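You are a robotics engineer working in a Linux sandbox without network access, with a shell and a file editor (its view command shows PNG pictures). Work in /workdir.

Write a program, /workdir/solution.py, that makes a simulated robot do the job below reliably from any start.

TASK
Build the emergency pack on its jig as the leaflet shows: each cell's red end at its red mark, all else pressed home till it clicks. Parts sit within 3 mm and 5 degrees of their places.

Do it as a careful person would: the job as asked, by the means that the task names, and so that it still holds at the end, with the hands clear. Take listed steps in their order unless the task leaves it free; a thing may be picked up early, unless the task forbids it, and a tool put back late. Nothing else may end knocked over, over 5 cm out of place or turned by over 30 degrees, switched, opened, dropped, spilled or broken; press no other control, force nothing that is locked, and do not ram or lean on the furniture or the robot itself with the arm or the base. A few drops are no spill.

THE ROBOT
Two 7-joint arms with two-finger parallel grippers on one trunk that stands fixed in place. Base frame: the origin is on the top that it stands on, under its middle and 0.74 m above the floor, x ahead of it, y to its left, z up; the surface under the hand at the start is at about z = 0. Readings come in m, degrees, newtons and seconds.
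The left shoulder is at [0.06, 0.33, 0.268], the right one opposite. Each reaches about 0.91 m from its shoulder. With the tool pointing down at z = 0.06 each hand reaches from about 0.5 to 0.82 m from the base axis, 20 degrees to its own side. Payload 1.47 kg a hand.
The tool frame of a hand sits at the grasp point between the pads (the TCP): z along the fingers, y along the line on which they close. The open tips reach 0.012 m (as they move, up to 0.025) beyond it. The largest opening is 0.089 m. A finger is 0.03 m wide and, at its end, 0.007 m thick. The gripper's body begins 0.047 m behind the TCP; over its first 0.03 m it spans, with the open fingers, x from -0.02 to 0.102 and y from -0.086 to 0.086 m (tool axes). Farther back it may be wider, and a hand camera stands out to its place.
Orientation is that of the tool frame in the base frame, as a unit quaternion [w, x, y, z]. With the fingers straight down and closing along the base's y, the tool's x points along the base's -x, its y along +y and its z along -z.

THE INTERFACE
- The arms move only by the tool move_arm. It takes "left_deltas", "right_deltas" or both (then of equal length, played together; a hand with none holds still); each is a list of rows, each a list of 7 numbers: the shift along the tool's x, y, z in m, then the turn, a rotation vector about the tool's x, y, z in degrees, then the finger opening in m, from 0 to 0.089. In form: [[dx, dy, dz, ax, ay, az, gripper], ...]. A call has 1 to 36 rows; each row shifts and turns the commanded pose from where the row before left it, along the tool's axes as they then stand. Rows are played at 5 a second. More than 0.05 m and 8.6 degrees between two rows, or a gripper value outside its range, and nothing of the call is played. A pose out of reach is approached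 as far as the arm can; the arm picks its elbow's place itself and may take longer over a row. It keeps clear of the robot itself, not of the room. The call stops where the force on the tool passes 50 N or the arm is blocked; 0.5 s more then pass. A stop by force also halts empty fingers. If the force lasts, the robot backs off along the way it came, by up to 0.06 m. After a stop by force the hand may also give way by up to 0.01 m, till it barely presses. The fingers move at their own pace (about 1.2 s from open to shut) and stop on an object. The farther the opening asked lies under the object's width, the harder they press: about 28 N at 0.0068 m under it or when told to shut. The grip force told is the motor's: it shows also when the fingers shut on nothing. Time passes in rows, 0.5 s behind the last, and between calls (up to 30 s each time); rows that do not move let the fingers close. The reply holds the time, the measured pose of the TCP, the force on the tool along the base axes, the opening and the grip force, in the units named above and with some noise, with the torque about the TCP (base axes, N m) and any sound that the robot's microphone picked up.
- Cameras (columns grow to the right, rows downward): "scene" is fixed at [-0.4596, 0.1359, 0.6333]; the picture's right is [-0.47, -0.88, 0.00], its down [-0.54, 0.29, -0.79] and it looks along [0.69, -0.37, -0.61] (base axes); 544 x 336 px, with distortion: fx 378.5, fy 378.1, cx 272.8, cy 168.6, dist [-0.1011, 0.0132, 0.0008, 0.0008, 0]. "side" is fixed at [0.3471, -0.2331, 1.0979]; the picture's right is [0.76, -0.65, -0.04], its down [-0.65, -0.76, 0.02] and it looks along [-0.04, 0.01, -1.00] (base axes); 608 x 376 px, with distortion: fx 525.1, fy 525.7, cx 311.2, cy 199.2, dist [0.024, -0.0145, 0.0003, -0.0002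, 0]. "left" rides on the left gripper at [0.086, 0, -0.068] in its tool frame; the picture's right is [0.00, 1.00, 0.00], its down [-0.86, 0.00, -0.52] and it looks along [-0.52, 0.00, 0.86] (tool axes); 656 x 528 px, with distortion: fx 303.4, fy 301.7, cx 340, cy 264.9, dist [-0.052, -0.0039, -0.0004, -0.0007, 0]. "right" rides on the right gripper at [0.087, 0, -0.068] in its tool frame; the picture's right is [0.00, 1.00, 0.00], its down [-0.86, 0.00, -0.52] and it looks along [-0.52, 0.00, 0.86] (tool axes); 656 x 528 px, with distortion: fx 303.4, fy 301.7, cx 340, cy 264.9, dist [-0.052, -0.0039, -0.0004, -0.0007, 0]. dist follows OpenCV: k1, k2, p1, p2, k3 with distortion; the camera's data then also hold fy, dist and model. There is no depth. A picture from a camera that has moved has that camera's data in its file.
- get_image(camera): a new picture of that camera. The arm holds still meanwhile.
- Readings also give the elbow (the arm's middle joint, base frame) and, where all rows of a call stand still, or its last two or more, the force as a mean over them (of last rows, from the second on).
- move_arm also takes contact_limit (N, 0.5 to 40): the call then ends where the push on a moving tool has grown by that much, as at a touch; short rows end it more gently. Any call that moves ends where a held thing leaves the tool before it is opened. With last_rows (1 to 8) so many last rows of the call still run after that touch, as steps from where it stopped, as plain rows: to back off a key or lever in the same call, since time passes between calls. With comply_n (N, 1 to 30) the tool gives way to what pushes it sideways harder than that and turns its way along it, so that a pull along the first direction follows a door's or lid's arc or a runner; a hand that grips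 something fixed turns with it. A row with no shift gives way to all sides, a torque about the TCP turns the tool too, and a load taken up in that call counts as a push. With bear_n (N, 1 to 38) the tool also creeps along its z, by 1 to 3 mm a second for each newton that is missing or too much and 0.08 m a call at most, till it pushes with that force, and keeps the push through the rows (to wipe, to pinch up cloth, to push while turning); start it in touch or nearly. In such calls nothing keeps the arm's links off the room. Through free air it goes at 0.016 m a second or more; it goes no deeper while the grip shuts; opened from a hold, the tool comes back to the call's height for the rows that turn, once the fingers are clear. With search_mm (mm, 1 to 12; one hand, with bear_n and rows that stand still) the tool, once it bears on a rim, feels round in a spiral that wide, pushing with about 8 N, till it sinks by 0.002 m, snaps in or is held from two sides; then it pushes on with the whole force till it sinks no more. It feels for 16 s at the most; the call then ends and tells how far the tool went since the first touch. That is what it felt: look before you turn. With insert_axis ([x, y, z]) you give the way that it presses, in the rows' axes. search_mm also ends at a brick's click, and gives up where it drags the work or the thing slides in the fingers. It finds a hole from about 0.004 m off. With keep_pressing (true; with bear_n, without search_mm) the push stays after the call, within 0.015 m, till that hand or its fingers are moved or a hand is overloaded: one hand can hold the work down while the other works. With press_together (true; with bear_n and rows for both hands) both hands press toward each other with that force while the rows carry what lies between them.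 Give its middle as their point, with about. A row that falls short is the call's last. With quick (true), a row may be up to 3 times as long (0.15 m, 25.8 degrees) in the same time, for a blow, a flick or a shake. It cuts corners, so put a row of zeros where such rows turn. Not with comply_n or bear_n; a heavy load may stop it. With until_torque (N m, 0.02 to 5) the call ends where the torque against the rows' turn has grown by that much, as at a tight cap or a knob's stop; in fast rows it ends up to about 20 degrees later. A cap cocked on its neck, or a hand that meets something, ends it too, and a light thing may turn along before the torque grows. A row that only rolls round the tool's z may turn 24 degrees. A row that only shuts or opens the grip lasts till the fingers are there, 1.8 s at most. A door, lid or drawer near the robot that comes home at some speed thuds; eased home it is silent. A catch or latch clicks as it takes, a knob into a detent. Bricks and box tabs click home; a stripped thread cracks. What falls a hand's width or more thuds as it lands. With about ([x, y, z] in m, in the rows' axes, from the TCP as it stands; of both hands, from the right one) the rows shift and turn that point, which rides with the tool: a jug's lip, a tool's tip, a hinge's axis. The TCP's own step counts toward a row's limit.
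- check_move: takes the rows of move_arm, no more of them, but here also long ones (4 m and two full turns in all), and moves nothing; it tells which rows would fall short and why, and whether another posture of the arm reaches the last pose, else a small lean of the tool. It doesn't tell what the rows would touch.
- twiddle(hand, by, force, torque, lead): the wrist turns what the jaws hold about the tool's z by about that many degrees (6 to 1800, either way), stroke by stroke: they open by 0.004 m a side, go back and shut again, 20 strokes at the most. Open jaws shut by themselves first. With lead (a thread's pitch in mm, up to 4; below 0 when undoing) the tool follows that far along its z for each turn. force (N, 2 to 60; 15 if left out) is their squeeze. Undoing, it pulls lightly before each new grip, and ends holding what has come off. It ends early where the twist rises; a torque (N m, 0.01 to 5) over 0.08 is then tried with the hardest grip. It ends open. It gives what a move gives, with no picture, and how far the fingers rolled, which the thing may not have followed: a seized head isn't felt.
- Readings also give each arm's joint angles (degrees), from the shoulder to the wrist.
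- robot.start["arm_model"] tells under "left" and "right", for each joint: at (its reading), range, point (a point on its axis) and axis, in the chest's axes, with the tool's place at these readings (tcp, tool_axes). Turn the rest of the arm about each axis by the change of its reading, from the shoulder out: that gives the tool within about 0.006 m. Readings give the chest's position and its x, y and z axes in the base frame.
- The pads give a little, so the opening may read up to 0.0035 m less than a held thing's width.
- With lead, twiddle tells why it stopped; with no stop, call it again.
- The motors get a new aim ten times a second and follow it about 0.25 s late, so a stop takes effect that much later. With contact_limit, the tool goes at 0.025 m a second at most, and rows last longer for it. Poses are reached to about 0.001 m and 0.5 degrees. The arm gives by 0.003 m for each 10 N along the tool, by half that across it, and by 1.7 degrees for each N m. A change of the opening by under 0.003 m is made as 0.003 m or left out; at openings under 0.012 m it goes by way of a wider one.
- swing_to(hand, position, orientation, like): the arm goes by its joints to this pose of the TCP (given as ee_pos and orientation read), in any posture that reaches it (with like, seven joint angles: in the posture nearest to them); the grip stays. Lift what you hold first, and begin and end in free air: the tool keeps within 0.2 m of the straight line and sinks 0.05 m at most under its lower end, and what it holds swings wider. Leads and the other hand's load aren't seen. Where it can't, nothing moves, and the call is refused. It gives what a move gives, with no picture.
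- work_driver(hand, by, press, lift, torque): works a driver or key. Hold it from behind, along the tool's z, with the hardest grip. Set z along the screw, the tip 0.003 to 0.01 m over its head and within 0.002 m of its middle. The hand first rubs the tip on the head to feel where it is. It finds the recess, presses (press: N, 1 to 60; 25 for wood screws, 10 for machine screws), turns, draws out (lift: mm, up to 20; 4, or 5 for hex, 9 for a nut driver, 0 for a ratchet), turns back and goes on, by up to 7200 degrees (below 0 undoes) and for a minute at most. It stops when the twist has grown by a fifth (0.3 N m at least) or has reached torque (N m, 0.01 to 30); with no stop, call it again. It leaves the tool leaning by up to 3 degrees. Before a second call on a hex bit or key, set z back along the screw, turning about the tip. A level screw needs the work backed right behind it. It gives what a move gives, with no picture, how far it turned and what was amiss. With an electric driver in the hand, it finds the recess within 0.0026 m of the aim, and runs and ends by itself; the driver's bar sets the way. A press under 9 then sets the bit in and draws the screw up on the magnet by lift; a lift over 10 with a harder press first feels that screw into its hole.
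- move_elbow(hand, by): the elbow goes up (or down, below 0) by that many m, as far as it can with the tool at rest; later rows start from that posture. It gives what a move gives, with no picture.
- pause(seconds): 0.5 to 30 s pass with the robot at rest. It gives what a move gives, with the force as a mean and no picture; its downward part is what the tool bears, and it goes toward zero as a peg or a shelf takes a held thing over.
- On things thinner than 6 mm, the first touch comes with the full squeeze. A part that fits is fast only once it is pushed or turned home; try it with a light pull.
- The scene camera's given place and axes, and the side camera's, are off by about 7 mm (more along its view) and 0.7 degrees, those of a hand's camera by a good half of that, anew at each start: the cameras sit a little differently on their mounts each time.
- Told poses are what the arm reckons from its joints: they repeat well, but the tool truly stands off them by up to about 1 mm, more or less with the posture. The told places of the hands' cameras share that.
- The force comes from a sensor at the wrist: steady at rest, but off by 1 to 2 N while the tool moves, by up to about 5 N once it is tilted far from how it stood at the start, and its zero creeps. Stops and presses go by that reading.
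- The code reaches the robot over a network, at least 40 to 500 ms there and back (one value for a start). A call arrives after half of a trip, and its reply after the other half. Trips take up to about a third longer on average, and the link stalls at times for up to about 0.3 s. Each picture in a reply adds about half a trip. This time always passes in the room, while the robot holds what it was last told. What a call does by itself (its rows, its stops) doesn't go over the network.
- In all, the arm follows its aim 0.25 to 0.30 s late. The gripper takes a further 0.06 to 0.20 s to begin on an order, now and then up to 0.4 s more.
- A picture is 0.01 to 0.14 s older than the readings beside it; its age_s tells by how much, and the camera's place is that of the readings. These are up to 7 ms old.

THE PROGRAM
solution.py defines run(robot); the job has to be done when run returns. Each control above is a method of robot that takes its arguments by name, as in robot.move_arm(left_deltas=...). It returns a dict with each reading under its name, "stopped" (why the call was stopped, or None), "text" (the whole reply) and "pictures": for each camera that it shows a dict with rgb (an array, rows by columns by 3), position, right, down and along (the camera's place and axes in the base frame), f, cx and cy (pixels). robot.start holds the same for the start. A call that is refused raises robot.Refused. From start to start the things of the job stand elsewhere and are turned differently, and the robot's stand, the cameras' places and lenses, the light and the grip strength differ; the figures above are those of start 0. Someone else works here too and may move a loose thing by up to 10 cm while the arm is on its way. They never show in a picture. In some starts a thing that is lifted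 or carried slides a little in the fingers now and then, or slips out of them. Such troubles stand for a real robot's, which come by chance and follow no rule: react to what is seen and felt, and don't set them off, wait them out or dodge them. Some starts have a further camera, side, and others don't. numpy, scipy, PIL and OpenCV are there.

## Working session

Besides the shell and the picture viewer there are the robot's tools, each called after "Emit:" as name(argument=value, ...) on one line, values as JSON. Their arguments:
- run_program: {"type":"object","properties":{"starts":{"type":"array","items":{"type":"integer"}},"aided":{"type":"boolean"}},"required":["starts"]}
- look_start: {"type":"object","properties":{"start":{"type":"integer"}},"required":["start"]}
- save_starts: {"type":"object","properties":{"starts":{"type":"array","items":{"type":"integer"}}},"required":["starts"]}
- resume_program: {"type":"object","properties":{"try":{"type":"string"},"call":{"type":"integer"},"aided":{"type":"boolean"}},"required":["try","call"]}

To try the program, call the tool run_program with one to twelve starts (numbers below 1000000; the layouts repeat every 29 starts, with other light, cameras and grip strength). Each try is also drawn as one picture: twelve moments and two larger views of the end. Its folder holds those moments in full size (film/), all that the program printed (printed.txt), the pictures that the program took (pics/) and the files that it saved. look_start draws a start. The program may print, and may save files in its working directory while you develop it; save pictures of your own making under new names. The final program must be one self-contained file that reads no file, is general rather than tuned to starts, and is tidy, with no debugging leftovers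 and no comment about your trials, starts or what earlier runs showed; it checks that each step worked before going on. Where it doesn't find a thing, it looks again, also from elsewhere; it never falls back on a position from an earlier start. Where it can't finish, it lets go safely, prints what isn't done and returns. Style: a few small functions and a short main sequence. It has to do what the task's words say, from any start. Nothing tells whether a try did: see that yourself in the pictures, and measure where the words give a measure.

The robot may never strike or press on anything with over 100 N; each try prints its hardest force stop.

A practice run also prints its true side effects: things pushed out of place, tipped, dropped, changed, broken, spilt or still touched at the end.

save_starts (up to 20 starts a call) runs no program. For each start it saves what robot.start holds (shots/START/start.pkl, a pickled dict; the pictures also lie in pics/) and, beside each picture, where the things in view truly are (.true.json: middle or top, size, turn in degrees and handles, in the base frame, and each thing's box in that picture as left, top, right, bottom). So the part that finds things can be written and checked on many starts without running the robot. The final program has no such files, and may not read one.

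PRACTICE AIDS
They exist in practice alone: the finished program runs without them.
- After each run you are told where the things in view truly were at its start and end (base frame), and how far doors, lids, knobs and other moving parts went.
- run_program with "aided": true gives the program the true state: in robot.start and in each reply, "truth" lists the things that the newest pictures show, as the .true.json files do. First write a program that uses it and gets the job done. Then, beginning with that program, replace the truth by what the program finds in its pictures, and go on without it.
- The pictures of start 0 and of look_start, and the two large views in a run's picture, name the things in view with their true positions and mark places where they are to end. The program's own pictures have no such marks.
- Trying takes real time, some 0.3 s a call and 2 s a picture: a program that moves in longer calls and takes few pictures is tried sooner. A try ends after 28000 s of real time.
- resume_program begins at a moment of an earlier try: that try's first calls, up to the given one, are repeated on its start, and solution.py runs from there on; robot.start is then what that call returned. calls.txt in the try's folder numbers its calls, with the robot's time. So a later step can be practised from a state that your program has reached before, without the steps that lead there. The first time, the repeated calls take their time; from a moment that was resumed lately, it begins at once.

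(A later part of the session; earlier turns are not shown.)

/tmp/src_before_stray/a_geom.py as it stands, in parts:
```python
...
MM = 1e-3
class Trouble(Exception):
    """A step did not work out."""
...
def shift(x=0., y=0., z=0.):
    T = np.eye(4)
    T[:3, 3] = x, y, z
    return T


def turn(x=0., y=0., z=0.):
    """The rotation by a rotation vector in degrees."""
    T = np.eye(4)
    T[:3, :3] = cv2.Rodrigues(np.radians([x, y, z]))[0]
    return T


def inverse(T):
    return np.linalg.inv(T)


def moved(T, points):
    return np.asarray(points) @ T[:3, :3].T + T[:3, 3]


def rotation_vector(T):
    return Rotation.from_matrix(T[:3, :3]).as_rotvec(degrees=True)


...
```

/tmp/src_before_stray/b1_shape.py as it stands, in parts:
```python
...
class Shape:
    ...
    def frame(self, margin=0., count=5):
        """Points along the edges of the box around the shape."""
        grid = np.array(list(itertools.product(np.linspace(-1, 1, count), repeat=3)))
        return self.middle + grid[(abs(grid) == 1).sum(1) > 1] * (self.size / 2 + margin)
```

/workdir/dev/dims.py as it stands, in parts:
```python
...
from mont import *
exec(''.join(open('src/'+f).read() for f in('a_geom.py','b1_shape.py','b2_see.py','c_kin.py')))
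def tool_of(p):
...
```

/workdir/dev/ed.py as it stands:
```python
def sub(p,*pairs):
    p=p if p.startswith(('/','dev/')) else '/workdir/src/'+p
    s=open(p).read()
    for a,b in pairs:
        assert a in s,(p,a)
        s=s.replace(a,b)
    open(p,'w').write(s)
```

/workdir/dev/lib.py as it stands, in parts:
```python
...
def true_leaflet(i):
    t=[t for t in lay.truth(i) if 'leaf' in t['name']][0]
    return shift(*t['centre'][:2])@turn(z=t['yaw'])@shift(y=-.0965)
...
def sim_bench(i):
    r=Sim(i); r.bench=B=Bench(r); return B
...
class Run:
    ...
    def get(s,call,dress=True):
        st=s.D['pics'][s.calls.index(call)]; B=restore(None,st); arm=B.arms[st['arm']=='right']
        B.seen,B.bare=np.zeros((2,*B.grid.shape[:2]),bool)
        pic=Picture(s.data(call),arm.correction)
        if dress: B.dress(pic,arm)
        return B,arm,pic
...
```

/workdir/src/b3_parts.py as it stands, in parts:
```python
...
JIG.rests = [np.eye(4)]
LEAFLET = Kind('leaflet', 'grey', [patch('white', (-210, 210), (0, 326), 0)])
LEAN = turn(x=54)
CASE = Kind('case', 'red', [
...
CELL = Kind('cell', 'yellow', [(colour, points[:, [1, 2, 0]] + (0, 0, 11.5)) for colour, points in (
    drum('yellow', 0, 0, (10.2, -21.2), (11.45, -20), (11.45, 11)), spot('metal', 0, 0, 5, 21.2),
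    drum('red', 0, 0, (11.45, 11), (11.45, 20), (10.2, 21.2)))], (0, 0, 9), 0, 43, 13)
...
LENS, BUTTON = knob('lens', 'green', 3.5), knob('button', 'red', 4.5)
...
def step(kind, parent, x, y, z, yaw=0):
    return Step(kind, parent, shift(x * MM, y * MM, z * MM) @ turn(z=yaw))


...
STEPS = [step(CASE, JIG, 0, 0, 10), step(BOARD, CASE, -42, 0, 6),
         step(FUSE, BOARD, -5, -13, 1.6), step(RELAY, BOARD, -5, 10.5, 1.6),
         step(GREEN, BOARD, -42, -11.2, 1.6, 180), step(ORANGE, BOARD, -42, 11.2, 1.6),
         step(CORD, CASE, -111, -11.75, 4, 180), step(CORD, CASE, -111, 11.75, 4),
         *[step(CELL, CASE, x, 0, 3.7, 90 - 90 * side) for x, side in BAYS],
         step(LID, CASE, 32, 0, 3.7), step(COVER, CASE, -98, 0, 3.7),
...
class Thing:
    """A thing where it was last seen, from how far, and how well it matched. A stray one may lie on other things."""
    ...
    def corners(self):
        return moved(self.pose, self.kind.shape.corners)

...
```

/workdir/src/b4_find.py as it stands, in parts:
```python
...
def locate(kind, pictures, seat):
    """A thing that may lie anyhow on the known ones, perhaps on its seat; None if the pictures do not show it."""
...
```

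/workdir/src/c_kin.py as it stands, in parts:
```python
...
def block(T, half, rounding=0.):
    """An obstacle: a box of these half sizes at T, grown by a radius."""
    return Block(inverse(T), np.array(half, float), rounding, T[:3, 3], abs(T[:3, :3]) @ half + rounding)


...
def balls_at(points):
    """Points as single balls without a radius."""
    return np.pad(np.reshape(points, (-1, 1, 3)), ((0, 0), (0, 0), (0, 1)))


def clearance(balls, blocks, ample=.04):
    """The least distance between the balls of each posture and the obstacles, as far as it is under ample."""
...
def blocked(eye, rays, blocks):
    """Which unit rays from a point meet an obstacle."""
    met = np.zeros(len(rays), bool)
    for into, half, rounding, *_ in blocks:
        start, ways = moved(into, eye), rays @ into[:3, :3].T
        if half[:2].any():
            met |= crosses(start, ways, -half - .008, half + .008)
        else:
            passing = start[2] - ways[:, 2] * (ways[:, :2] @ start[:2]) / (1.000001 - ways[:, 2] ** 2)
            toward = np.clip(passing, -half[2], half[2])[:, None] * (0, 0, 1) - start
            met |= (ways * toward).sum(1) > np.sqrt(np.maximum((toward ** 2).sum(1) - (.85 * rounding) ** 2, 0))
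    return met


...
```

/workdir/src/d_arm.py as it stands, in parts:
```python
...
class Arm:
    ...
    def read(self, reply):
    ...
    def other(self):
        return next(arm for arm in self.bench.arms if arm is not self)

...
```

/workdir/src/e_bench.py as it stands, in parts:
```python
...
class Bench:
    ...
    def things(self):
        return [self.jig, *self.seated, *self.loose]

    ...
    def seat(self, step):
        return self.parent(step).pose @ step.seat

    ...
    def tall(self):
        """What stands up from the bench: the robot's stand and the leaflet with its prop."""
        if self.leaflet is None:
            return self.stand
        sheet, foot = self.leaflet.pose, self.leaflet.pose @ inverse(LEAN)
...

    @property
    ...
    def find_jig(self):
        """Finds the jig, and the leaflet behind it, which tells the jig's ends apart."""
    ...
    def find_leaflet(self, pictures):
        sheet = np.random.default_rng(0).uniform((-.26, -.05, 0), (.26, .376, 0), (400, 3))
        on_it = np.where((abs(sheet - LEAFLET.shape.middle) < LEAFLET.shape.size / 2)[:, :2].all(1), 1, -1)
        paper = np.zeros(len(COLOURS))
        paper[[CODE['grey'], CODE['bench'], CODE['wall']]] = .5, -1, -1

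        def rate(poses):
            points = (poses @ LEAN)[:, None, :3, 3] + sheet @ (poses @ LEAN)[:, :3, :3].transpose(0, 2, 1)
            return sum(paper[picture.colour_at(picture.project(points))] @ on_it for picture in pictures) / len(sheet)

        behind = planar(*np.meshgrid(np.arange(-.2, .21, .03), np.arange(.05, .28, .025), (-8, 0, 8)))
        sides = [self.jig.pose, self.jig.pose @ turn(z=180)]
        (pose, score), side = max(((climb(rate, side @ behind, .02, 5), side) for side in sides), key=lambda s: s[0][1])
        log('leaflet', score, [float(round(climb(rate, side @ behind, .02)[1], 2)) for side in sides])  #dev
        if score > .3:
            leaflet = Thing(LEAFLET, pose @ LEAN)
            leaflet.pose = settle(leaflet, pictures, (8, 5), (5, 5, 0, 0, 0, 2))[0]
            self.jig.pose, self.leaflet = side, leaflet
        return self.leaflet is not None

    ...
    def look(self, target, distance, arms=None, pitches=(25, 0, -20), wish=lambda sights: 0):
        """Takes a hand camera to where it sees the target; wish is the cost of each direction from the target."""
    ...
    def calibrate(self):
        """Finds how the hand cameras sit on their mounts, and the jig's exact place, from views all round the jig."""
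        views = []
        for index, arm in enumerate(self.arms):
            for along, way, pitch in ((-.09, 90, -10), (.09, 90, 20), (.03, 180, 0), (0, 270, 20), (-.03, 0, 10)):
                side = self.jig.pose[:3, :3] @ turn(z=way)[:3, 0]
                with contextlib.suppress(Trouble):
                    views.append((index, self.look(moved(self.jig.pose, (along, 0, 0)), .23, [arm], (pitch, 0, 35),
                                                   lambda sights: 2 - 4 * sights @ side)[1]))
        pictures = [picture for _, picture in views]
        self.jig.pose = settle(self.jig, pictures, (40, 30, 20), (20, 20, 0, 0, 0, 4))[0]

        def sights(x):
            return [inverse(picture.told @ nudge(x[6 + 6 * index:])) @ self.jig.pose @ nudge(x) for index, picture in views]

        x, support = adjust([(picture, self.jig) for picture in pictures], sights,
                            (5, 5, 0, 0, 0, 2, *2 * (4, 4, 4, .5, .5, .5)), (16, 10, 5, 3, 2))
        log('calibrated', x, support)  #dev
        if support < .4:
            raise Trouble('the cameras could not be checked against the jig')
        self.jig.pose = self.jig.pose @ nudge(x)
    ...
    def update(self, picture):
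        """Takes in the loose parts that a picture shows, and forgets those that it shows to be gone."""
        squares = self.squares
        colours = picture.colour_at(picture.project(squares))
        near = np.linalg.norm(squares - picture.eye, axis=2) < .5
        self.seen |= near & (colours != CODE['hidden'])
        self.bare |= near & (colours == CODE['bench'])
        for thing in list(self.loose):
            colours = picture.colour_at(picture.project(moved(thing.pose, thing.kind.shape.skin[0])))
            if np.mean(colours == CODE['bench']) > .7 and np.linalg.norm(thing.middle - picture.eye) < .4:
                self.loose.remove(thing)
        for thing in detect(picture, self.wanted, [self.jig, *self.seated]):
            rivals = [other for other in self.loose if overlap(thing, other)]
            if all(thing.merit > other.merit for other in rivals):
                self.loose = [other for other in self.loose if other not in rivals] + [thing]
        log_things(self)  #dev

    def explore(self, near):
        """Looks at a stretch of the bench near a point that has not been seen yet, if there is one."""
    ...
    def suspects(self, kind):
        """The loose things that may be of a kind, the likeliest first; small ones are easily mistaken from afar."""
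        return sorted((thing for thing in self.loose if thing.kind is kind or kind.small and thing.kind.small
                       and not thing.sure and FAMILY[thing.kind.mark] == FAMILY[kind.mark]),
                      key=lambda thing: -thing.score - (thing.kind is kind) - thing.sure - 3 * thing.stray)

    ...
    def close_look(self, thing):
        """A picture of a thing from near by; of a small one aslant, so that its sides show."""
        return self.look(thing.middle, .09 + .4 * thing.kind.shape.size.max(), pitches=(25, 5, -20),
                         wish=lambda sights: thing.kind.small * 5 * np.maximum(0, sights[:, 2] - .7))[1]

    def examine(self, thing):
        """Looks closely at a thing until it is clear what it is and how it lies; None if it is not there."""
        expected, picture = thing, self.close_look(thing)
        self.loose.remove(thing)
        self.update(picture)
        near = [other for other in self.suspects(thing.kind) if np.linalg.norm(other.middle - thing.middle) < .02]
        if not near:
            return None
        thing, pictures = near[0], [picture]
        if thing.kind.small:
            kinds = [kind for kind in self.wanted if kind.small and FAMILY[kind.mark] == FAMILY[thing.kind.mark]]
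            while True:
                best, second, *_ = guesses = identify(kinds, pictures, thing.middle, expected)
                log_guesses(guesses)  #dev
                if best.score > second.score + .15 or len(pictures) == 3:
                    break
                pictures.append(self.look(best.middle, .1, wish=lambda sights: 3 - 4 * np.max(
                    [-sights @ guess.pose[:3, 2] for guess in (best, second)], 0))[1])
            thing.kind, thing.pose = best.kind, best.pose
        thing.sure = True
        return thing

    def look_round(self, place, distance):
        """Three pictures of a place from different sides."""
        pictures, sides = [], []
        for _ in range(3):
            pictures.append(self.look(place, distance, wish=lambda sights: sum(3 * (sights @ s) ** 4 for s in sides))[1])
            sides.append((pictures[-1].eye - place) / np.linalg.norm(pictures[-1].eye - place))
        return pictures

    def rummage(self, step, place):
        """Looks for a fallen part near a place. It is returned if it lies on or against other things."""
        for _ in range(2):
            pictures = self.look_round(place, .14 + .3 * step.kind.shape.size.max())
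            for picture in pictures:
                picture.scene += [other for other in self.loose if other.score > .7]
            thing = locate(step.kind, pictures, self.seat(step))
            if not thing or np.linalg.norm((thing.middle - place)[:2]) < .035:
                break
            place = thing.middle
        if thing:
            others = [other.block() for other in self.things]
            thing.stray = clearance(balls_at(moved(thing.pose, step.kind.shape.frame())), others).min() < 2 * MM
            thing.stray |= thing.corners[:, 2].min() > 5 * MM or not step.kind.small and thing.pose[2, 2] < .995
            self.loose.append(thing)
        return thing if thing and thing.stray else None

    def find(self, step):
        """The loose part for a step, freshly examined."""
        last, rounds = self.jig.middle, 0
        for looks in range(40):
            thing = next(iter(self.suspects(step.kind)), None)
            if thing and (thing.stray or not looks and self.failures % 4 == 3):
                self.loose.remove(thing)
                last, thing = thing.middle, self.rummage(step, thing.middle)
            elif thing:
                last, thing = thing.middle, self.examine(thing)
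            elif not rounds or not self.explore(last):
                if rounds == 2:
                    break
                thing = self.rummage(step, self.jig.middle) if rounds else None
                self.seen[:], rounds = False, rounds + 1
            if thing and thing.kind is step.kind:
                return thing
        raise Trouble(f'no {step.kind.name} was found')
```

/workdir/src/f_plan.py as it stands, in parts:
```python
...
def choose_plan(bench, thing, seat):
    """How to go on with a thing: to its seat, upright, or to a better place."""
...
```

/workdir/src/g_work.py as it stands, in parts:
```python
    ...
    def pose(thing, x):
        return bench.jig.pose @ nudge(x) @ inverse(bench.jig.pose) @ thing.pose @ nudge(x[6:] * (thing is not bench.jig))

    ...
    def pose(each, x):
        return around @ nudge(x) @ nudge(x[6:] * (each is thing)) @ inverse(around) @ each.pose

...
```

View /tmp/a.png

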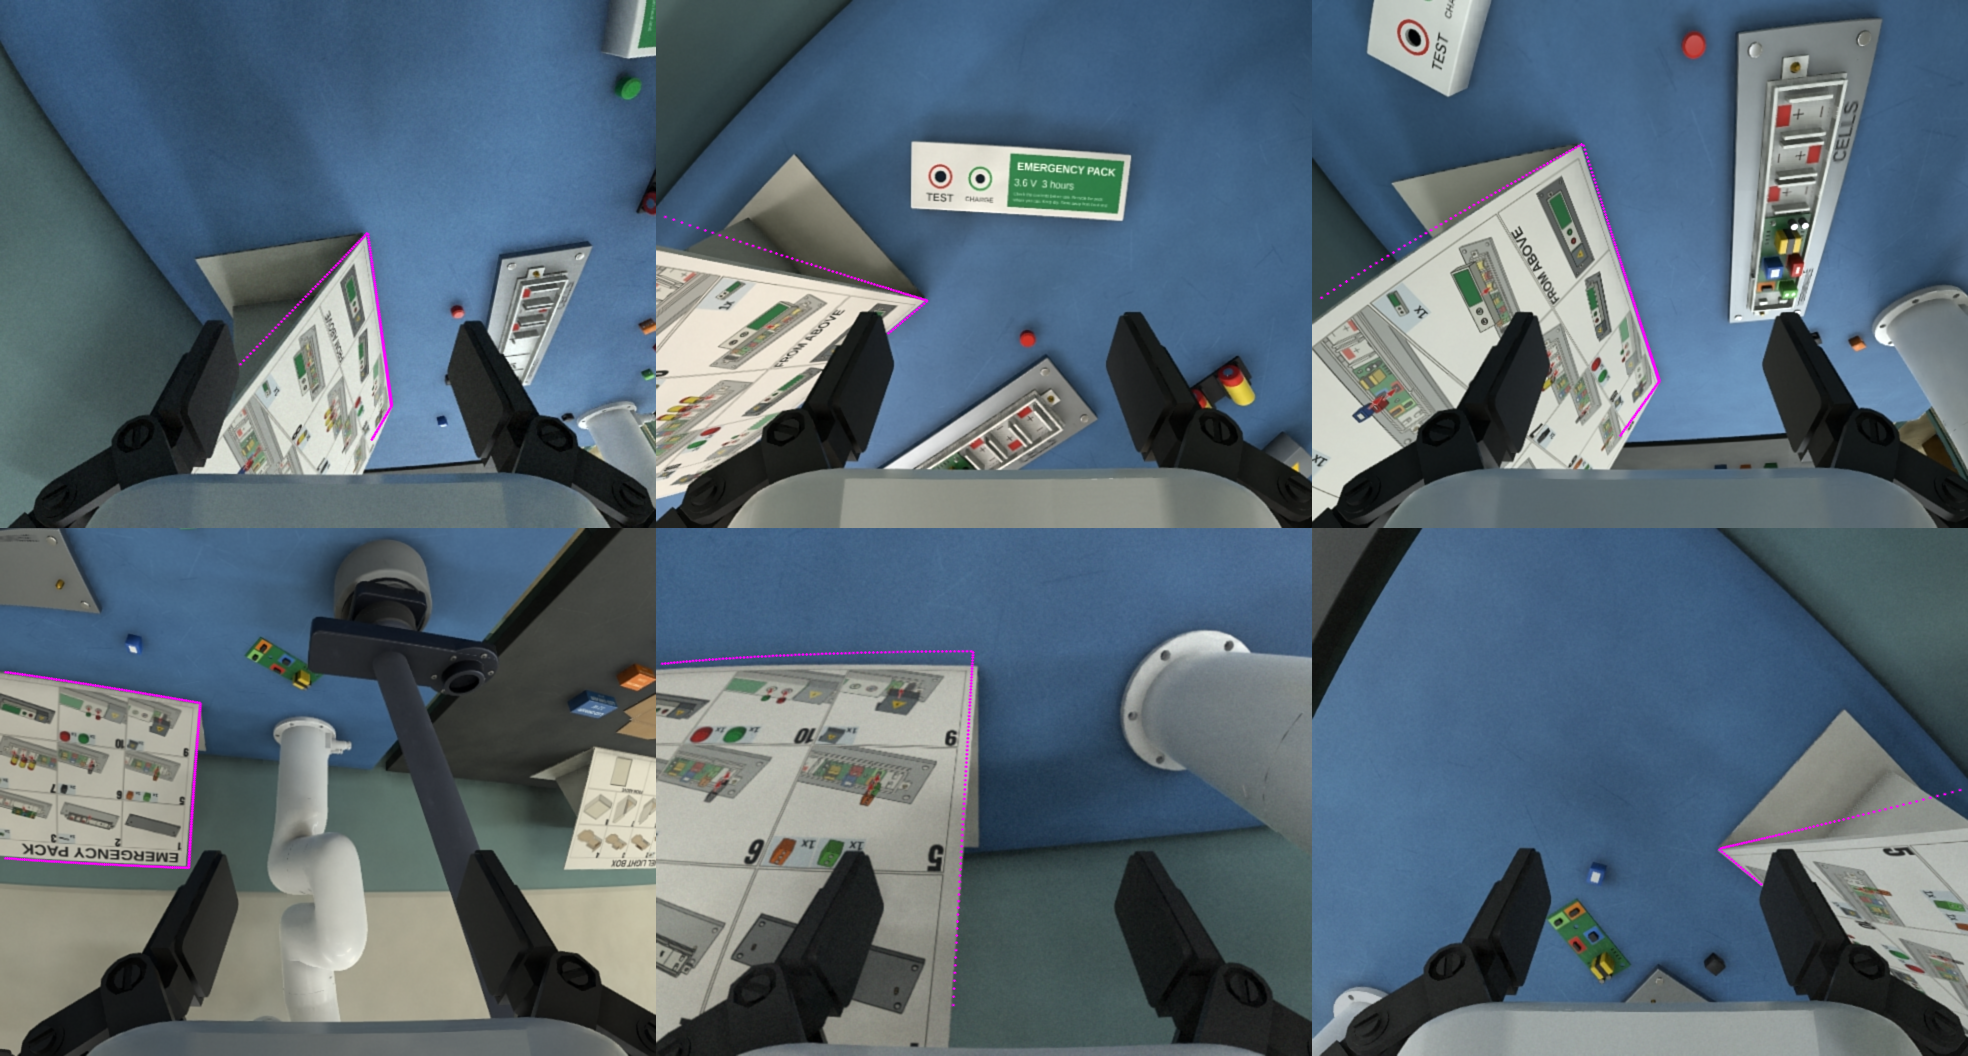

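```bash
cd /workdir && ./r <<'E'
from ed import sub
sub('b3_parts.py',("(-210, 210), (0, 326), 0)","(-210, 210), (3, 305), 0)"),("turn(x=54)","turn(x=60)"))
sub('c_kin.py',("-half - .008, half + .008","-half - .006, half + .006"))
sub('e_bench.py',
("""        return self.stand + [block(sheet @ shift(0, .163, -.035), (.21, .163, .035), .018),
                             block(foot @ shift(0, .165, .09), (.21, .03, .09), .018)]
""","""        return self.stand + [block(sheet @ shift(0, .153, -.038), (.215, .153, .035)),
                             block(sheet @ shift(0, .19, -.035), (.21, .115, .035), .012),
                             block(foot @ shift(0, .155, .09), (.21, .04, .09), .012)]
"""),
("(.26, .376, 0)","(.26, .355, 0)"),
("""        return self.look(thing.middle, .09 + .4 * thing.kind.shape.size.max(), pitches=(25, 5, -20),
                         wish=lambda sights: thing.kind.small * 5 * np.maximum(0, sights[:, 2] - .7))[1]
""","""        others = [other.block() for other in self.things if other is not thing]

        def wish(sights):
            screened = clearance(balls_at(thing.middle + .015 * sights), others) < .012
            return thing.kind.small * (5 * np.maximum(0, sights[:, 2] - .7) + 2 * screened)

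        return self.look(thing.middle, .09 + .4 * thing.kind.shape.size.max(), pitches=(25, 5, -20), wish=wish)[1]
"""),
("""        expected, picture = thing, self.close_look(thing)
        self.loose.remove(thing)
""","""        expected, picture = thing, self.close_look(thing)
"""))
s=open('/workdir/src/e_bench.py').read()
s=s[:s.index("    def rummage(")]+'''    def rummage(self, step, place):
        """Looks for a part near a place, however it may lie; returns it if it is astray on or against other things."""
        for second in (False, True):
            pictures = self.look_round(place, .14 + .3 * step.kind.shape.size.max())
            for picture in pictures:
                picture.scene += [other for other in self.loose if other.score > .7]
            thing = locate(step.kind, pictures, self.seat(step))
            if thing is None:
                for picture in pictures:
                    self.update(picture)
                return None
            others = [other.block() for other in (self.leaflet, *self.things) if other.score > .6]
            thing.stray = (clearance(balls_at(moved(thing.pose, step.kind.shape.frame())), others).min() < 8 * MM
                           or thing.corners[:, 2].min() > 5 * MM or not step.kind.small and thing.pose[2, 2] < .995)
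            if second or not thing.stray or np.linalg.norm((thing.middle - place)[:2]) < .035:
                self.loose.append(thing)
                return thing if thing.stray else None
            place = thing.middle

    def follow_up(self, step, suspect, thorough):
        """The part that a suspect turns out to be, or None."""
        self.loose.remove(suspect)
        with contextlib.suppress(Trouble):
            thing = None if suspect.stray or thorough else self.examine(suspect)
            if thing is None and (suspect.stray or suspect.score > .8 and suspect.kind is step.kind):
                return self.rummage(step, suspect.middle)
            return thing
        return None

    def find(self, step):
        """The loose part for a step, freshly examined."""
        last, rounds = self.jig.middle, 0
        for looks in range(40):
            thing = next(iter(self.suspects(step.kind)), None)
            if thing:
                last = last if looks else thing.middle
                thing = self.follow_up(step, thing, not looks and self.failures % 4 == 3)
            elif not rounds or not self.explore(last):
                if rounds == 2:
                    break
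                thing = self.rummage(step, self.jig.middle) if rounds else None
                self.seen[:], rounds = False, rounds + 1
            if thing and thing.kind is step.kind:
                return thing
        raise Trouble(f'no {step.kind.name} was found')


'''
open('/workdir/src/e_bench.py','w').write(s)
sub('e_bench.py',("""            if all(thing.merit > other.merit for other in rivals):
""","""            if thing.merit > .2 and all(thing.merit > other.merit for other in rivals):
"""),
("""        pictures = [picture for _, picture in views]
""","""        pictures = [picture for _, picture in views]
        if len(pictures) < 3:
            raise Trouble('the hand cameras could not get round the jig')
"""))
E
./r <<'E'
from lib import *
import lib
lib.log=lambda *a:None
np.set_printoptions(suppress=True,precision=0)
out=[]
for i in range(29):
    B=sim_bench(i); B.robot.get_image=None
    try: B.find_jig()
    except Exception as e: print(i,'EXC',e); continue
    D=inverse(true_leaflet(i))@B.leaflet.pose@inverse(LEAN); out.append(f"{i}:{D[:2,3]*1e3}{rotation_vector(D)[2]:.1f}")
print(' '.join(out))
R=Run(26,1); B,arm,pic=R.get(1213); st=R.D['states'][1178]; B.bare=st['bare']; B.seen=st['seen']
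t=[t for t in B.loose if t.kind is CELL][0]; t.stray=True; print(t.middle*1e3)
p=choose_plan(B,t,B.seat(STEPS[10])); print(p.purpose,p.cost,p.arm.name,np.degrees(np.arcsin((p.pose@p.grasp)[2,0])))
t=Thing(BUTTON,shift(.512,-.033)@turn(z=170)@BUTTON.rests[1]); t.stray=True
p=choose_plan(B,t,B.jig.pose@shift(z=.04)); print(p.purpose,p.cost,p.arm.name,np.degrees(np.arcsin((p.pose@p.grasp)[2,0])))
E
```

```text
0:[  2. -10.]3.1 1:[-2. -9.]-0.0 2:[6. 4.]0.2 3:[-5.  2.]0.4 4:[-20.  -9.]-3.3 5:[-5. -3.]-0.5 6:[-2. -3.]0.7 7:[ 2. -7.]0.7 8:[ 8. -2.]-0.4 9:[15.  1.]0.3 10:[-12.  -6.]0.2 11:[ 2. -4.]0.0 12:[-2. -3.]-0.1 13:[-2.  1.]-0.1 14:[4. 3.]-0.4 15:[4. 3.]0.4 16:[6. 6.]-0.0 17:[ 2. -4.]0.1 18:[ 2. -2.]1.7 19:[ 7. -4.]0.8 20:[-2. -5.]-0.3 21:[-5. -3.]-0.6 22:[-6.  5.]-0.2 23:[-3.  0.]-0.8 24:[-5.  0.]-0.7 25:[3. 1.]0.3 26:[2. 1.]-0.2 27:[-0. -1.]-0.6 28:[2. 2.]0.3
[508.  83.  11.]
move 1.5003635619918647 left -20.00000000000001
move 1.098321951106208 left -40.000000000000014
```

```bash
cd /workdir && ls src dev runs | head -80 && wc -l src/*.py
```

```text
dev:
base.py
build.py
cam.py
dims.py
ed.py
explore.py
explore2.py
holdtest.py
hooks.py
kin.py
lib.py
m1.pkl
m1.py
m2.py
m3.py
mont.py
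nolog.py
plantest.py
probe.py
refit.py
show.sh
truth25.py
why.py
why2.py
x1.py

runs:
004_start8
005_start4
006_start4
007_start23
008_start25
009_start15
010_start15
011_start15
012_start15
013_start15
014_start15
015_start15
016_start15
017_start15
018_start15
019_start15
020_start0
020_start12
020_start14
021_start14
022_start15
023_start15
024_start0
024_start12
024_start14
024_start2
024_start6
024_start9
025_start25
026_start1
026_start21

src:
a_geom.py
b1_shape.py
b2_see.py
b3_parts.py
b4_find.py
c_kin.py
d_arm.py
e_bench.py
f_plan.py
g_work.py
   80 src/a_geom.py
  103 src/b1_shape.py
  211 src/b2_see.py
  136 src/b3_parts.py
  213 src/b4_find.py
  158 src/c_kin.py
  220 src/d_arm.py
  339 src/e_bench.py
  129 src/f_plan.py
  295 src/g_work.py
 1884 total
```

```bash
cd /workdir && cat src/a_geom.py src/b1_shape.py src/b2_see.py
```

```text
"""Builds the emergency pack on its jig, in the order of the leaflet.

Every part is found and measured with the hand cameras against a model of its shape. A part that lies
on its side or out of good reach is first stood up or moved to a free spot. It is then taken from
above, lined up with its seat in one picture, pressed till it clicks and looked at once more.
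Poses are 4 x 4 matrices in the base frame, in metres; the shapes of the parts are in millimetres.
"""
import collections
import contextlib
import functools
import itertools

import cv2
import numpy as np
from scipy.spatial import ConvexHull
from scipy.spatial.transform import Rotation

MM = 1e-3


class Trouble(Exception):
    """A step did not work out."""


# ---------------------------------------------------------------- poses

def shift(x=0., y=0., z=0.):
    T = np.eye(4)
    T[:3, 3] = x, y, z
    return T


def turn(x=0., y=0., z=0.):
    """The rotation by a rotation vector in degrees."""
    T = np.eye(4)
    T[:3, :3] = cv2.Rodrigues(np.radians([x, y, z]))[0]
    return T


def inverse(T):
    return np.linalg.inv(T)


def moved(T, points):
    return np.asarray(points) @ T[:3, :3].T + T[:3, 3]


def rotation_vector(T):
    return Rotation.from_matrix(T[:3, :3]).as_rotvec(degrees=True)


def gap(A, B):
    """How far two poses are apart: metres and degrees."""
    D = inverse(A) @ B
    return np.linalg.norm(D[:3, 3]), np.linalg.norm(rotation_vector(D))


def heading(v):
    return np.degrees(np.arctan2(v[1], v[0]))


def down(yaw=0., pitch=0.):
    """The tool pointing down, its camera facing along yaw; pitch swings the fingers that way."""
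    return turn(z=yaw) @ turn(y=180 - pitch)


def raised(T, height):
    return shift(z=height) @ T


def spun(T, point, x=0., y=0., yaw=0.):
    """A pose turned about the upright through a point, and shifted along the bench."""
    return shift(point[0] + x, point[1] + y) @ turn(z=yaw) @ shift(-point[0], -point[1]) @ T


def nudge(x):
    """A small change of pose: millimetres and degrees."""
    return shift(*np.multiply(x[:3], MM)) @ turn(*x[3:6])


# ---------------------------------------------------------------- shapes

COLOURS = {'bench': (66, 97, 130), 'white': (205, 207, 203), 'grey': (118, 124, 126), 'black': (42, 43, 44),
           'red': (180, 58, 55), 'orange': (204, 118, 50), 'yellow': (200, 178, 62), 'green': (54, 139, 75),
           'lime': (105, 181, 88), 'olive': (55, 97, 64), 'blue': (40, 80, 170), 'wall': (78, 108, 106),
           'metal': (125, 135, 145), 'hidden': (1, 1, 1)}
CODE = {name: code for code, name in enumerate(COLOURS)}


def box(colour, x, y, z, bevel=0.):
    """A box between these limits, its edges bevelled."""
    corners = np.array(list(itertools.product(x, y, z)), float)
    inward = -bevel * np.sign(corners - corners.mean(0))
    return colour, np.concatenate([corners + inward * (1 - axis) for axis in np.eye(3)])


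def drum(colour, x, y, *profile):
    """A round piece about an upright axis, from its (radius, height) pairs."""
    angles = np.arange(24) * np.pi / 12
    return colour, np.array([(x + r * np.cos(a), y + r * np.sin(a), z) for r, z in profile for a in angles])


def patch(colour, x, y, z):
    return box(colour, x, y, (z, z + .05))


def spot(colour, x, y, radius, z):
    return drum(colour, x, y, (radius, z), (radius, z + .05))


def about(middle, size):
    return middle - size / 2, middle + size / 2


def crosses(eye, rays, low, high):
    """Which rays pass through the box between two corners."""
    with np.errstate(divide='ignore', invalid='ignore'):
        a, b = (low - eye) / rays, (high - eye) / rays
    return np.maximum(np.minimum(a, b).max(-1), 0) < np.maximum(a, b).min(-1)


class Shape:
    """A thing made of coloured convex pieces."""

    def __init__(self, *pieces):
        self.hulls = [ConvexHull(vertices * MM) for _, vertices in pieces]
        self.planes = [np.unique(hull.equations.round(7), axis=0) for hull in self.hulls]
        self.colours = np.array([CODE[colour] for colour, _ in pieces])
        self.corners = np.concatenate([hull.points for hull in self.hulls])
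        self.low, self.high = self.corners.min(0), self.corners.max(0)
        self.middle, self.size = (self.low + self.high) / 2, self.high - self.low

    def hit(self, pose, rays):
        """The depth and the piece that rays from the origin meet first; the shape is at pose."""
        eye, rays = inverse(pose)[:3, 3], rays @ pose[:3, :3]
        depth, piece = np.full(len(rays), np.inf), np.full(len(rays), -1)
        near = np.flatnonzero(crosses(eye, rays, self.low, self.high))
        with np.errstate(divide='ignore', invalid='ignore'):
            for index, planes in enumerate(self.planes if len(near) else []):
                slope = planes[:, :3] @ rays[near].T
                t = -(planes[:, :3] @ eye + planes[:, 3])[:, None] / slope
                enter, leave = np.where(slope < 0, t, 0).max(0), np.where(slope >= 0, t, np.inf).min(0)
                first = (enter < leave) & (enter > 0) & (enter < depth[near])
                depth[near[first]], piece[near[first]] = enter[first], index
        return depth, piece

    def edges(self):
        """Samples along all edges: their piece, place and direction, and the two faces that meet there."""
        samples = []
        for owner, hull in enumerate(self.hulls):
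            for a, (corners, neighbours) in enumerate(zip(hull.simplices, hull.neighbors)):
                for k, b in enumerate(neighbours):
                    if a < b and hull.equations[a, :3] @ hull.equations[b, :3] < .9999:
                        p, q = hull.points[np.delete(corners, k)]
                        length = np.linalg.norm(q - p)
                        count = int(min(length / MM + .6, 14 + length / MM / 4))
                        samples += [(owner, *(p + (q - p) * (n + .5) / count), *(q - p) / length,
                                     *hull.equations[[a, b]].ravel()) for n in range(count)]
        samples = np.array(samples)
        return samples[:, 0].astype(int), samples[:, 1:4], samples[:, 4:7], samples[:, 7:].reshape(-1, 2, 4)

    def skin(self):
        """Samples of the surface: their place, their outward direction times their area, and their colour."""
        scatter = self.middle + self.size * np.random.default_rng(0).uniform(-.48, .48, (1500, 3))
        samples = []
        for way in np.r_[np.eye(3), -np.eye(3)]:
            eye = self.middle + 20 * way
            depth, piece = self.hit(shift(*-eye), scatter - eye)
            for colour in np.unique(self.colours[piece[piece >= 0]]):
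                found = np.flatnonzero((piece >= 0) & (self.colours[piece] == colour))
                area = len(found) / len(found[:20]) / abs(way @ self.size)
                samples += [(*(eye + depth[i] * (scatter[i] - eye)), *way * area, colour) for i in found[:20]]
        samples = np.array(samples)
        return samples[:, :3], samples[:, 3:6], samples[:, 6].astype(int)

    def frame(self, margin=0., count=5):
        """Points along the edges of the box around the shape."""
        grid = np.array(list(itertools.product(np.linspace(-1, 1, count), repeat=3)))
        return self.middle + grid[(abs(grid) == 1).sum(1) > 1] * (self.size / 2 + margin)


# ---------------------------------------------------------------- pictures

PALETTE = np.array(list(COLOURS.values()), np.float32)
FAMILY = np.array([CODE[{'white': 'grey', 'lime': 'green', 'olive': 'green'}.get(name, name)] for name in COLOURS])


def chroma(rgb):
    return (rgb + .3) / (rgb.sum(-1, keepdims=True) + .9)


def balance(rgb):
    """A picture smoothed a little, with the blue of the bench brought to its known shade."""
    hue, saturation, value = cv2.split(cv2.cvtColor(rgb, cv2.COLOR_RGB2HSV))
    mat = rgb[(hue > 97) & (hue < 116) & (saturation > 80) & (value > 35)]
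    gain = PALETTE[CODE['bench']] / np.median(mat, 0) if len(mat) > 2000 else 1
    return cv2.GaussianBlur((rgb * gain).astype(np.float32), (0, 0), .6)


def classify(rgb):
    """The code of the nearest known colour for each pixel."""
    codes = np.uint8([CODE[name] for name in COLOURS if name not in ('white', 'black', 'blue', 'metal', 'hidden')])
    shares, known, light = chroma(rgb), chroma(PALETTE[codes]), rgb.mean(2)
    classes = codes[(shares @ known.T - (known ** 2).sum(1) / 2).argmax(2)]
    classes[(classes == CODE['bench']) & (shares[..., 2] - shares[..., 1] > .16)] = CODE['blue']
    dull = (classes == CODE['grey']) | (classes == CODE['wall'])
    classes[(light < 18) | dull & (light < 78)] = CODE['black']
    return classes


class Picture:
    """A picture with its camera. scene lists the known things in view; those in riders move with the camera."""

    def __init__(self, data, correction=np.eye(4)):
        self.rgb, self.told, self.scene, self.riders = balance(data['rgb']), shift(*data['position']), [], {}
        self.told[:3, :3] = Rotation.from_matrix(np.transpose([data['right'], data['down'], data['along']])).as_matrix()
        self.camera = self.told @ correction
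        self.focal = np.array([data['f'], data.get('fy', data['f'])])
        self.centre = np.array([data['cx'], data['cy']])
        self.lens = np.array(data.get('dist', [0] * 5), float)
        self.classes = classify(self.rgb)

    @property
    def eye(self):
        return self.camera[:3, 3]

    def pixels(self, local):
        """Where points given in the camera's frame show."""
        x, y = np.moveaxis(local[..., :2] / np.maximum(local[..., 2:], 1e-3), -1, 0)
        k1, k2, p1, p2, k3 = self.lens
        r2 = np.minimum(x * x + y * y, 3)
        k = 1 + r2 * (k1 + r2 * (k2 + r2 * k3))
        bent = [x * k + 2 * p1 * x * y + p2 * (r2 + 2 * x * x), y * k + p1 * (r2 + 2 * y * y) + 2 * p2 * x * y]
        return np.stack(bent, -1) * self.focal + self.centre

    def project(self, points):
        return self.pixels(moved(inverse(self.camera), points))

    def rays(self, pixels):
        """The directions of pixels in the camera's frame."""
        flat = (np.reshape(pixels, (-1, 1, 2)) - self.centre) / self.focal
        flat = cv2.undistortPointsIter(flat, np.eye(3), self.lens, None, None, (cv2.TERM_CRITERIA_COUNT, 12, 0))
        return np.c_[flat[:, 0], np.ones(len(flat))]

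    def ground(self, pixels, height):
        """The points at this height that show at the pixels."""
        rays = self.rays(pixels) @ self.camera[:3, :3].T
        return self.eye + rays * ((height - self.eye[2]) / np.minimum(rays[:, 2:], -1e-3))

    def inside(self, pixels, border=4):
        return ((pixels > border) & (pixels < np.subtract(self.rgb.shape[1::-1], border + 1))).all(-1)

    def colour_at(self, pixels):
        inside = self.inside(pixels, 0)
        x, y = np.moveaxis(np.where(inside[..., None], pixels + .5, 0).astype(int), -1, 0)
        return np.where(inside, self.classes[y, x], CODE['hidden'])

    def hide(self, covered):
        """Marks as hidden the pixels for whose rays (base frame) the function holds."""
        height, width = self.classes.shape
        grid = np.stack(np.meshgrid(np.arange(1.5, width, 4), np.arange(1.5, height, 4)), -1)
        rays = self.rays(grid) @ self.camera[:3, :3].T
        mask = covered(rays / np.linalg.norm(rays, axis=1)[:, None]).reshape(grid.shape[:2]).astype(np.uint8)
        self.classes[cv2.resize(mask, (width, height), interpolation=cv2.INTER_NEAREST) > 0] = CODE['hidden']

    def blobs(self, family):
        """The patches of a family of colours: their middles, and their areas as if they were on the bench."""
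        mask = cv2.morphologyEx((FAMILY[self.classes] == family).astype(np.uint8), cv2.MORPH_OPEN, np.ones((2, 2)))
        _, _, stats, middles = cv2.connectedComponentsWithStats(mask)
        for area, middle in zip(stats[1:, 4], middles[1:] - .5):
            if area > 12:
                sight = moved(inverse(self.camera), self.ground(middle, .01)[0])
                if np.linalg.norm(sight) < 1.6:
                    yield middle, area * sight[2] ** 3 / np.linalg.norm(sight) / self.focal.prod()

    def cast(self, pixels, thing, local):
        """For each pixel the depth, the colour and the piece of the thing (or -1) that the models show there."""
        rays = self.rays(pixels)
        depth, piece = thing.kind.shape.hit(local, rays)
        colour = np.where(piece < 0, CODE['bench'], thing.kind.shape.colours[piece])
        for other, pose in ({other: inverse(self.camera) @ other.pose for other in self.scene} | self.riders).items():
            if other is not thing:
                d, p = other.kind.shape.hit(pose, rays)
                nearer = d < depth - MM * (piece >= 0)
                depth[nearer], colour[nearer], piece[nearer] = d[nearer], other.kind.shape.colours[p[nearer]], -1
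        return depth, colour, piece

    def backdrop(self):
        """For each pixel the depth of the known things, and how well they explain its colour."""
        height, width = self.classes.shape
        grid = np.stack(np.meshgrid(np.arange(.5, width, 2), np.arange(.5, height, 2)), -1)
        depth, colour, _ = self.cast(grid, self.scene[0], inverse(self.camera) @ self.scene[0].pose)
        depth = np.minimum(depth, moved(inverse(self.camera), self.ground(grid, 0))[:, 2])
        depth, colour = (v.reshape(grid.shape[:2]).repeat(2, 0).repeat(2, 1)[:height, :width] for v in (depth, colour))
        explained = np.max([LIKENESS[np.roll(colour, by, (0, 1)), self.classes]
                            for by in itertools.product((-2, 0, 2), repeat=2)], 0)
        return np.dstack([depth, explained]).astype(np.float32)


def sample(image, pixels):
    pixels = pixels.astype(np.float32)
    return cv2.remap(image, pixels[..., 0], pixels[..., 1], cv2.INTER_LINEAR, borderMode=cv2.BORDER_REPLICATE)


def outline(picture, thing, local):
    """The points of a thing that show as borders between colours, their normals and the colours on both sides."""
    owner, points, along, faces = thing.kind.shape.edges
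    sides, placed = faces @ inverse(local)[:, 3], moved(local, points)
    index = np.flatnonzero(sides[:, 0] * sides[:, 1] < 0)
    index = index[picture.inside(picture.pixels(placed[index])) & (placed[index, 2] > .02)]
    if not len(index):
        return np.zeros((0, 3)), np.zeros((0, 2)), np.zeros((2, 0, 3))
    pixels = picture.pixels(placed[index])
    tangent = picture.pixels(placed[index] + along[index] @ local[:3, :3].T * MM) - pixels
    normal = tangent[:, ::-1] * (1, -1) / (np.linalg.norm(tangent, axis=1)[:, None] + 1e-9)
    found = picture.cast(np.r_[pixels - 1.5 * normal, pixels + 1.5 * normal], thing, local)
    depth, colour, piece = (np.reshape(v, (2, -1)) for v in found)
    own = piece == owner[index]
    keep = (own[0] != own[1]) & (colour[0] != colour[1]) & (colour != CODE['hidden']).all(0)
    keep &= np.where(own[0], depth[1], depth[0]) > placed[index, 2] - 2 * MM
    return points[index[keep]], normal[keep], PALETTE[colour[:, keep]]


def find_edges(picture, pixels, normals, colours, reach):
    """How far along its normal each expected border lies in the picture, and how clear it is."""
    if not len(pixels):
        return np.zeros(0), np.zeros(0)
    steps = np.arange(-reach - 2, reach + 2.1, .5)
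    lines = pixels[:, None] + steps[:, None] * normals[:, None]
    across = normals[:, None, ::-1] * (1, -1)
    profile = sum(sample(picture.rgb, lines + side * across) for side in (-1, 0, 1)) / 3
    slope = np.linalg.norm(profile[:, 2:] - profile[:, :-2], axis=2)[:, 2:-2]
    hue, light = (chroma(colours[1]) - chroma(colours[0]))[:, None], (colours[1] - colours[0]).mean(1)[:, None]
    size = np.linalg.norm(hue, axis=2)
    by_hue = ((chroma(profile[:, 6:]) - chroma(profile[:, :-6])) * hue).sum(2) / (.4 * size ** 2 + 1e-9)
    by_light = (abs(light) < 100) | ((profile[:, 6:] - profile[:, :-6]).sum(2) * light > 0)
    fitting = np.clip(np.where(size > .04, by_hue, by_light), 0, 1)[:, 1:-1]
    middle, each = slope[:, 1:-1], np.arange(len(pixels))
    score = ((middle >= slope[:, :-2]) & (middle > slope[:, 2:])) * fitting ** 2 * np.sqrt(middle)
    best = np.argmax(score * (1 - .3 * (steps[4:-4] / reach) ** 2), 1)
    before, top, after = (slope[each, best + k] for k in range(3))
    offset = steps[4 + best] + .25 * np.clip((before - after) / np.minimum(before - 2 * top + after, -1e-6), -1, 1)
    return offset, np.clip(score[each, best] - 1.5, 0, 2) / 2


def adjust(views, place, sigma, reaches):
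    """Fits parameters to the edges in pictures.

    views lists (picture, thing); place(x) gives the pose of each thing in its camera's frame; sigma says how far
    each parameter may be from 0. Returns the parameters and the share of the edges that agree with them.
    """
    x, free, support = np.zeros(len(sigma)), np.flatnonzero(sigma), 0.
    for reach in reaches:
        seen, clear = [], []
        for (picture, thing), local in zip(views, place(x)):
            points, normals, colours = outline(picture, thing, local)
            pixels = picture.pixels(moved(local, points))
            offset, weight = find_edges(picture, pixels, normals, colours, reach)
            seen.append((picture, points, normals, (pixels * normals).sum(1) + offset))
            clear.append(weight)
        clear = np.concatenate(clear)
        if len(clear) < 10:
            return x, 0.

        def misfit(x):
            return np.concatenate([(picture.pixels(moved(local, points)) * normals).sum(1) - found
                                   for (picture, points, normals, found), local in zip(seen, place(x))])

        error = misfit(x)
        J = np.stack([(misfit(x + .01 * np.eye(len(x))[k]) - error) / .01 for k in free], 1)
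        dx, prior = np.zeros(len(free)), 1 / np.array(sigma, float)[free] ** 2
        for width in np.geomspace(reach, max(.5, reach / 5), 6):
            weight = clear / (1 + ((error + J @ dx) / width) ** 2) ** 2
            dx = -np.linalg.solve((J.T * weight) @ J + np.diag(prior), (J.T * weight) @ error + prior * x[free])
        x[free] += dx
        support = np.mean((clear > .1) / (1 + (error + J @ dx) ** 4))
    return x, support


def settle(thing, pictures, reaches=(5, 3, 2), sigma=(3, 3, 0, 0, 0, 8)):
    """The pose of a thing on the bench that fits the pictures best, and how well it does."""
    around = shift(*thing.middle)

    def pose(x):
        return around @ nudge(x) @ inverse(around) @ thing.pose

    x, support = adjust([(picture, thing) for picture in pictures],
                        lambda x: [inverse(picture.camera) @ pose(x) for picture in pictures], sigma, reaches)
    return pose(x), support
```

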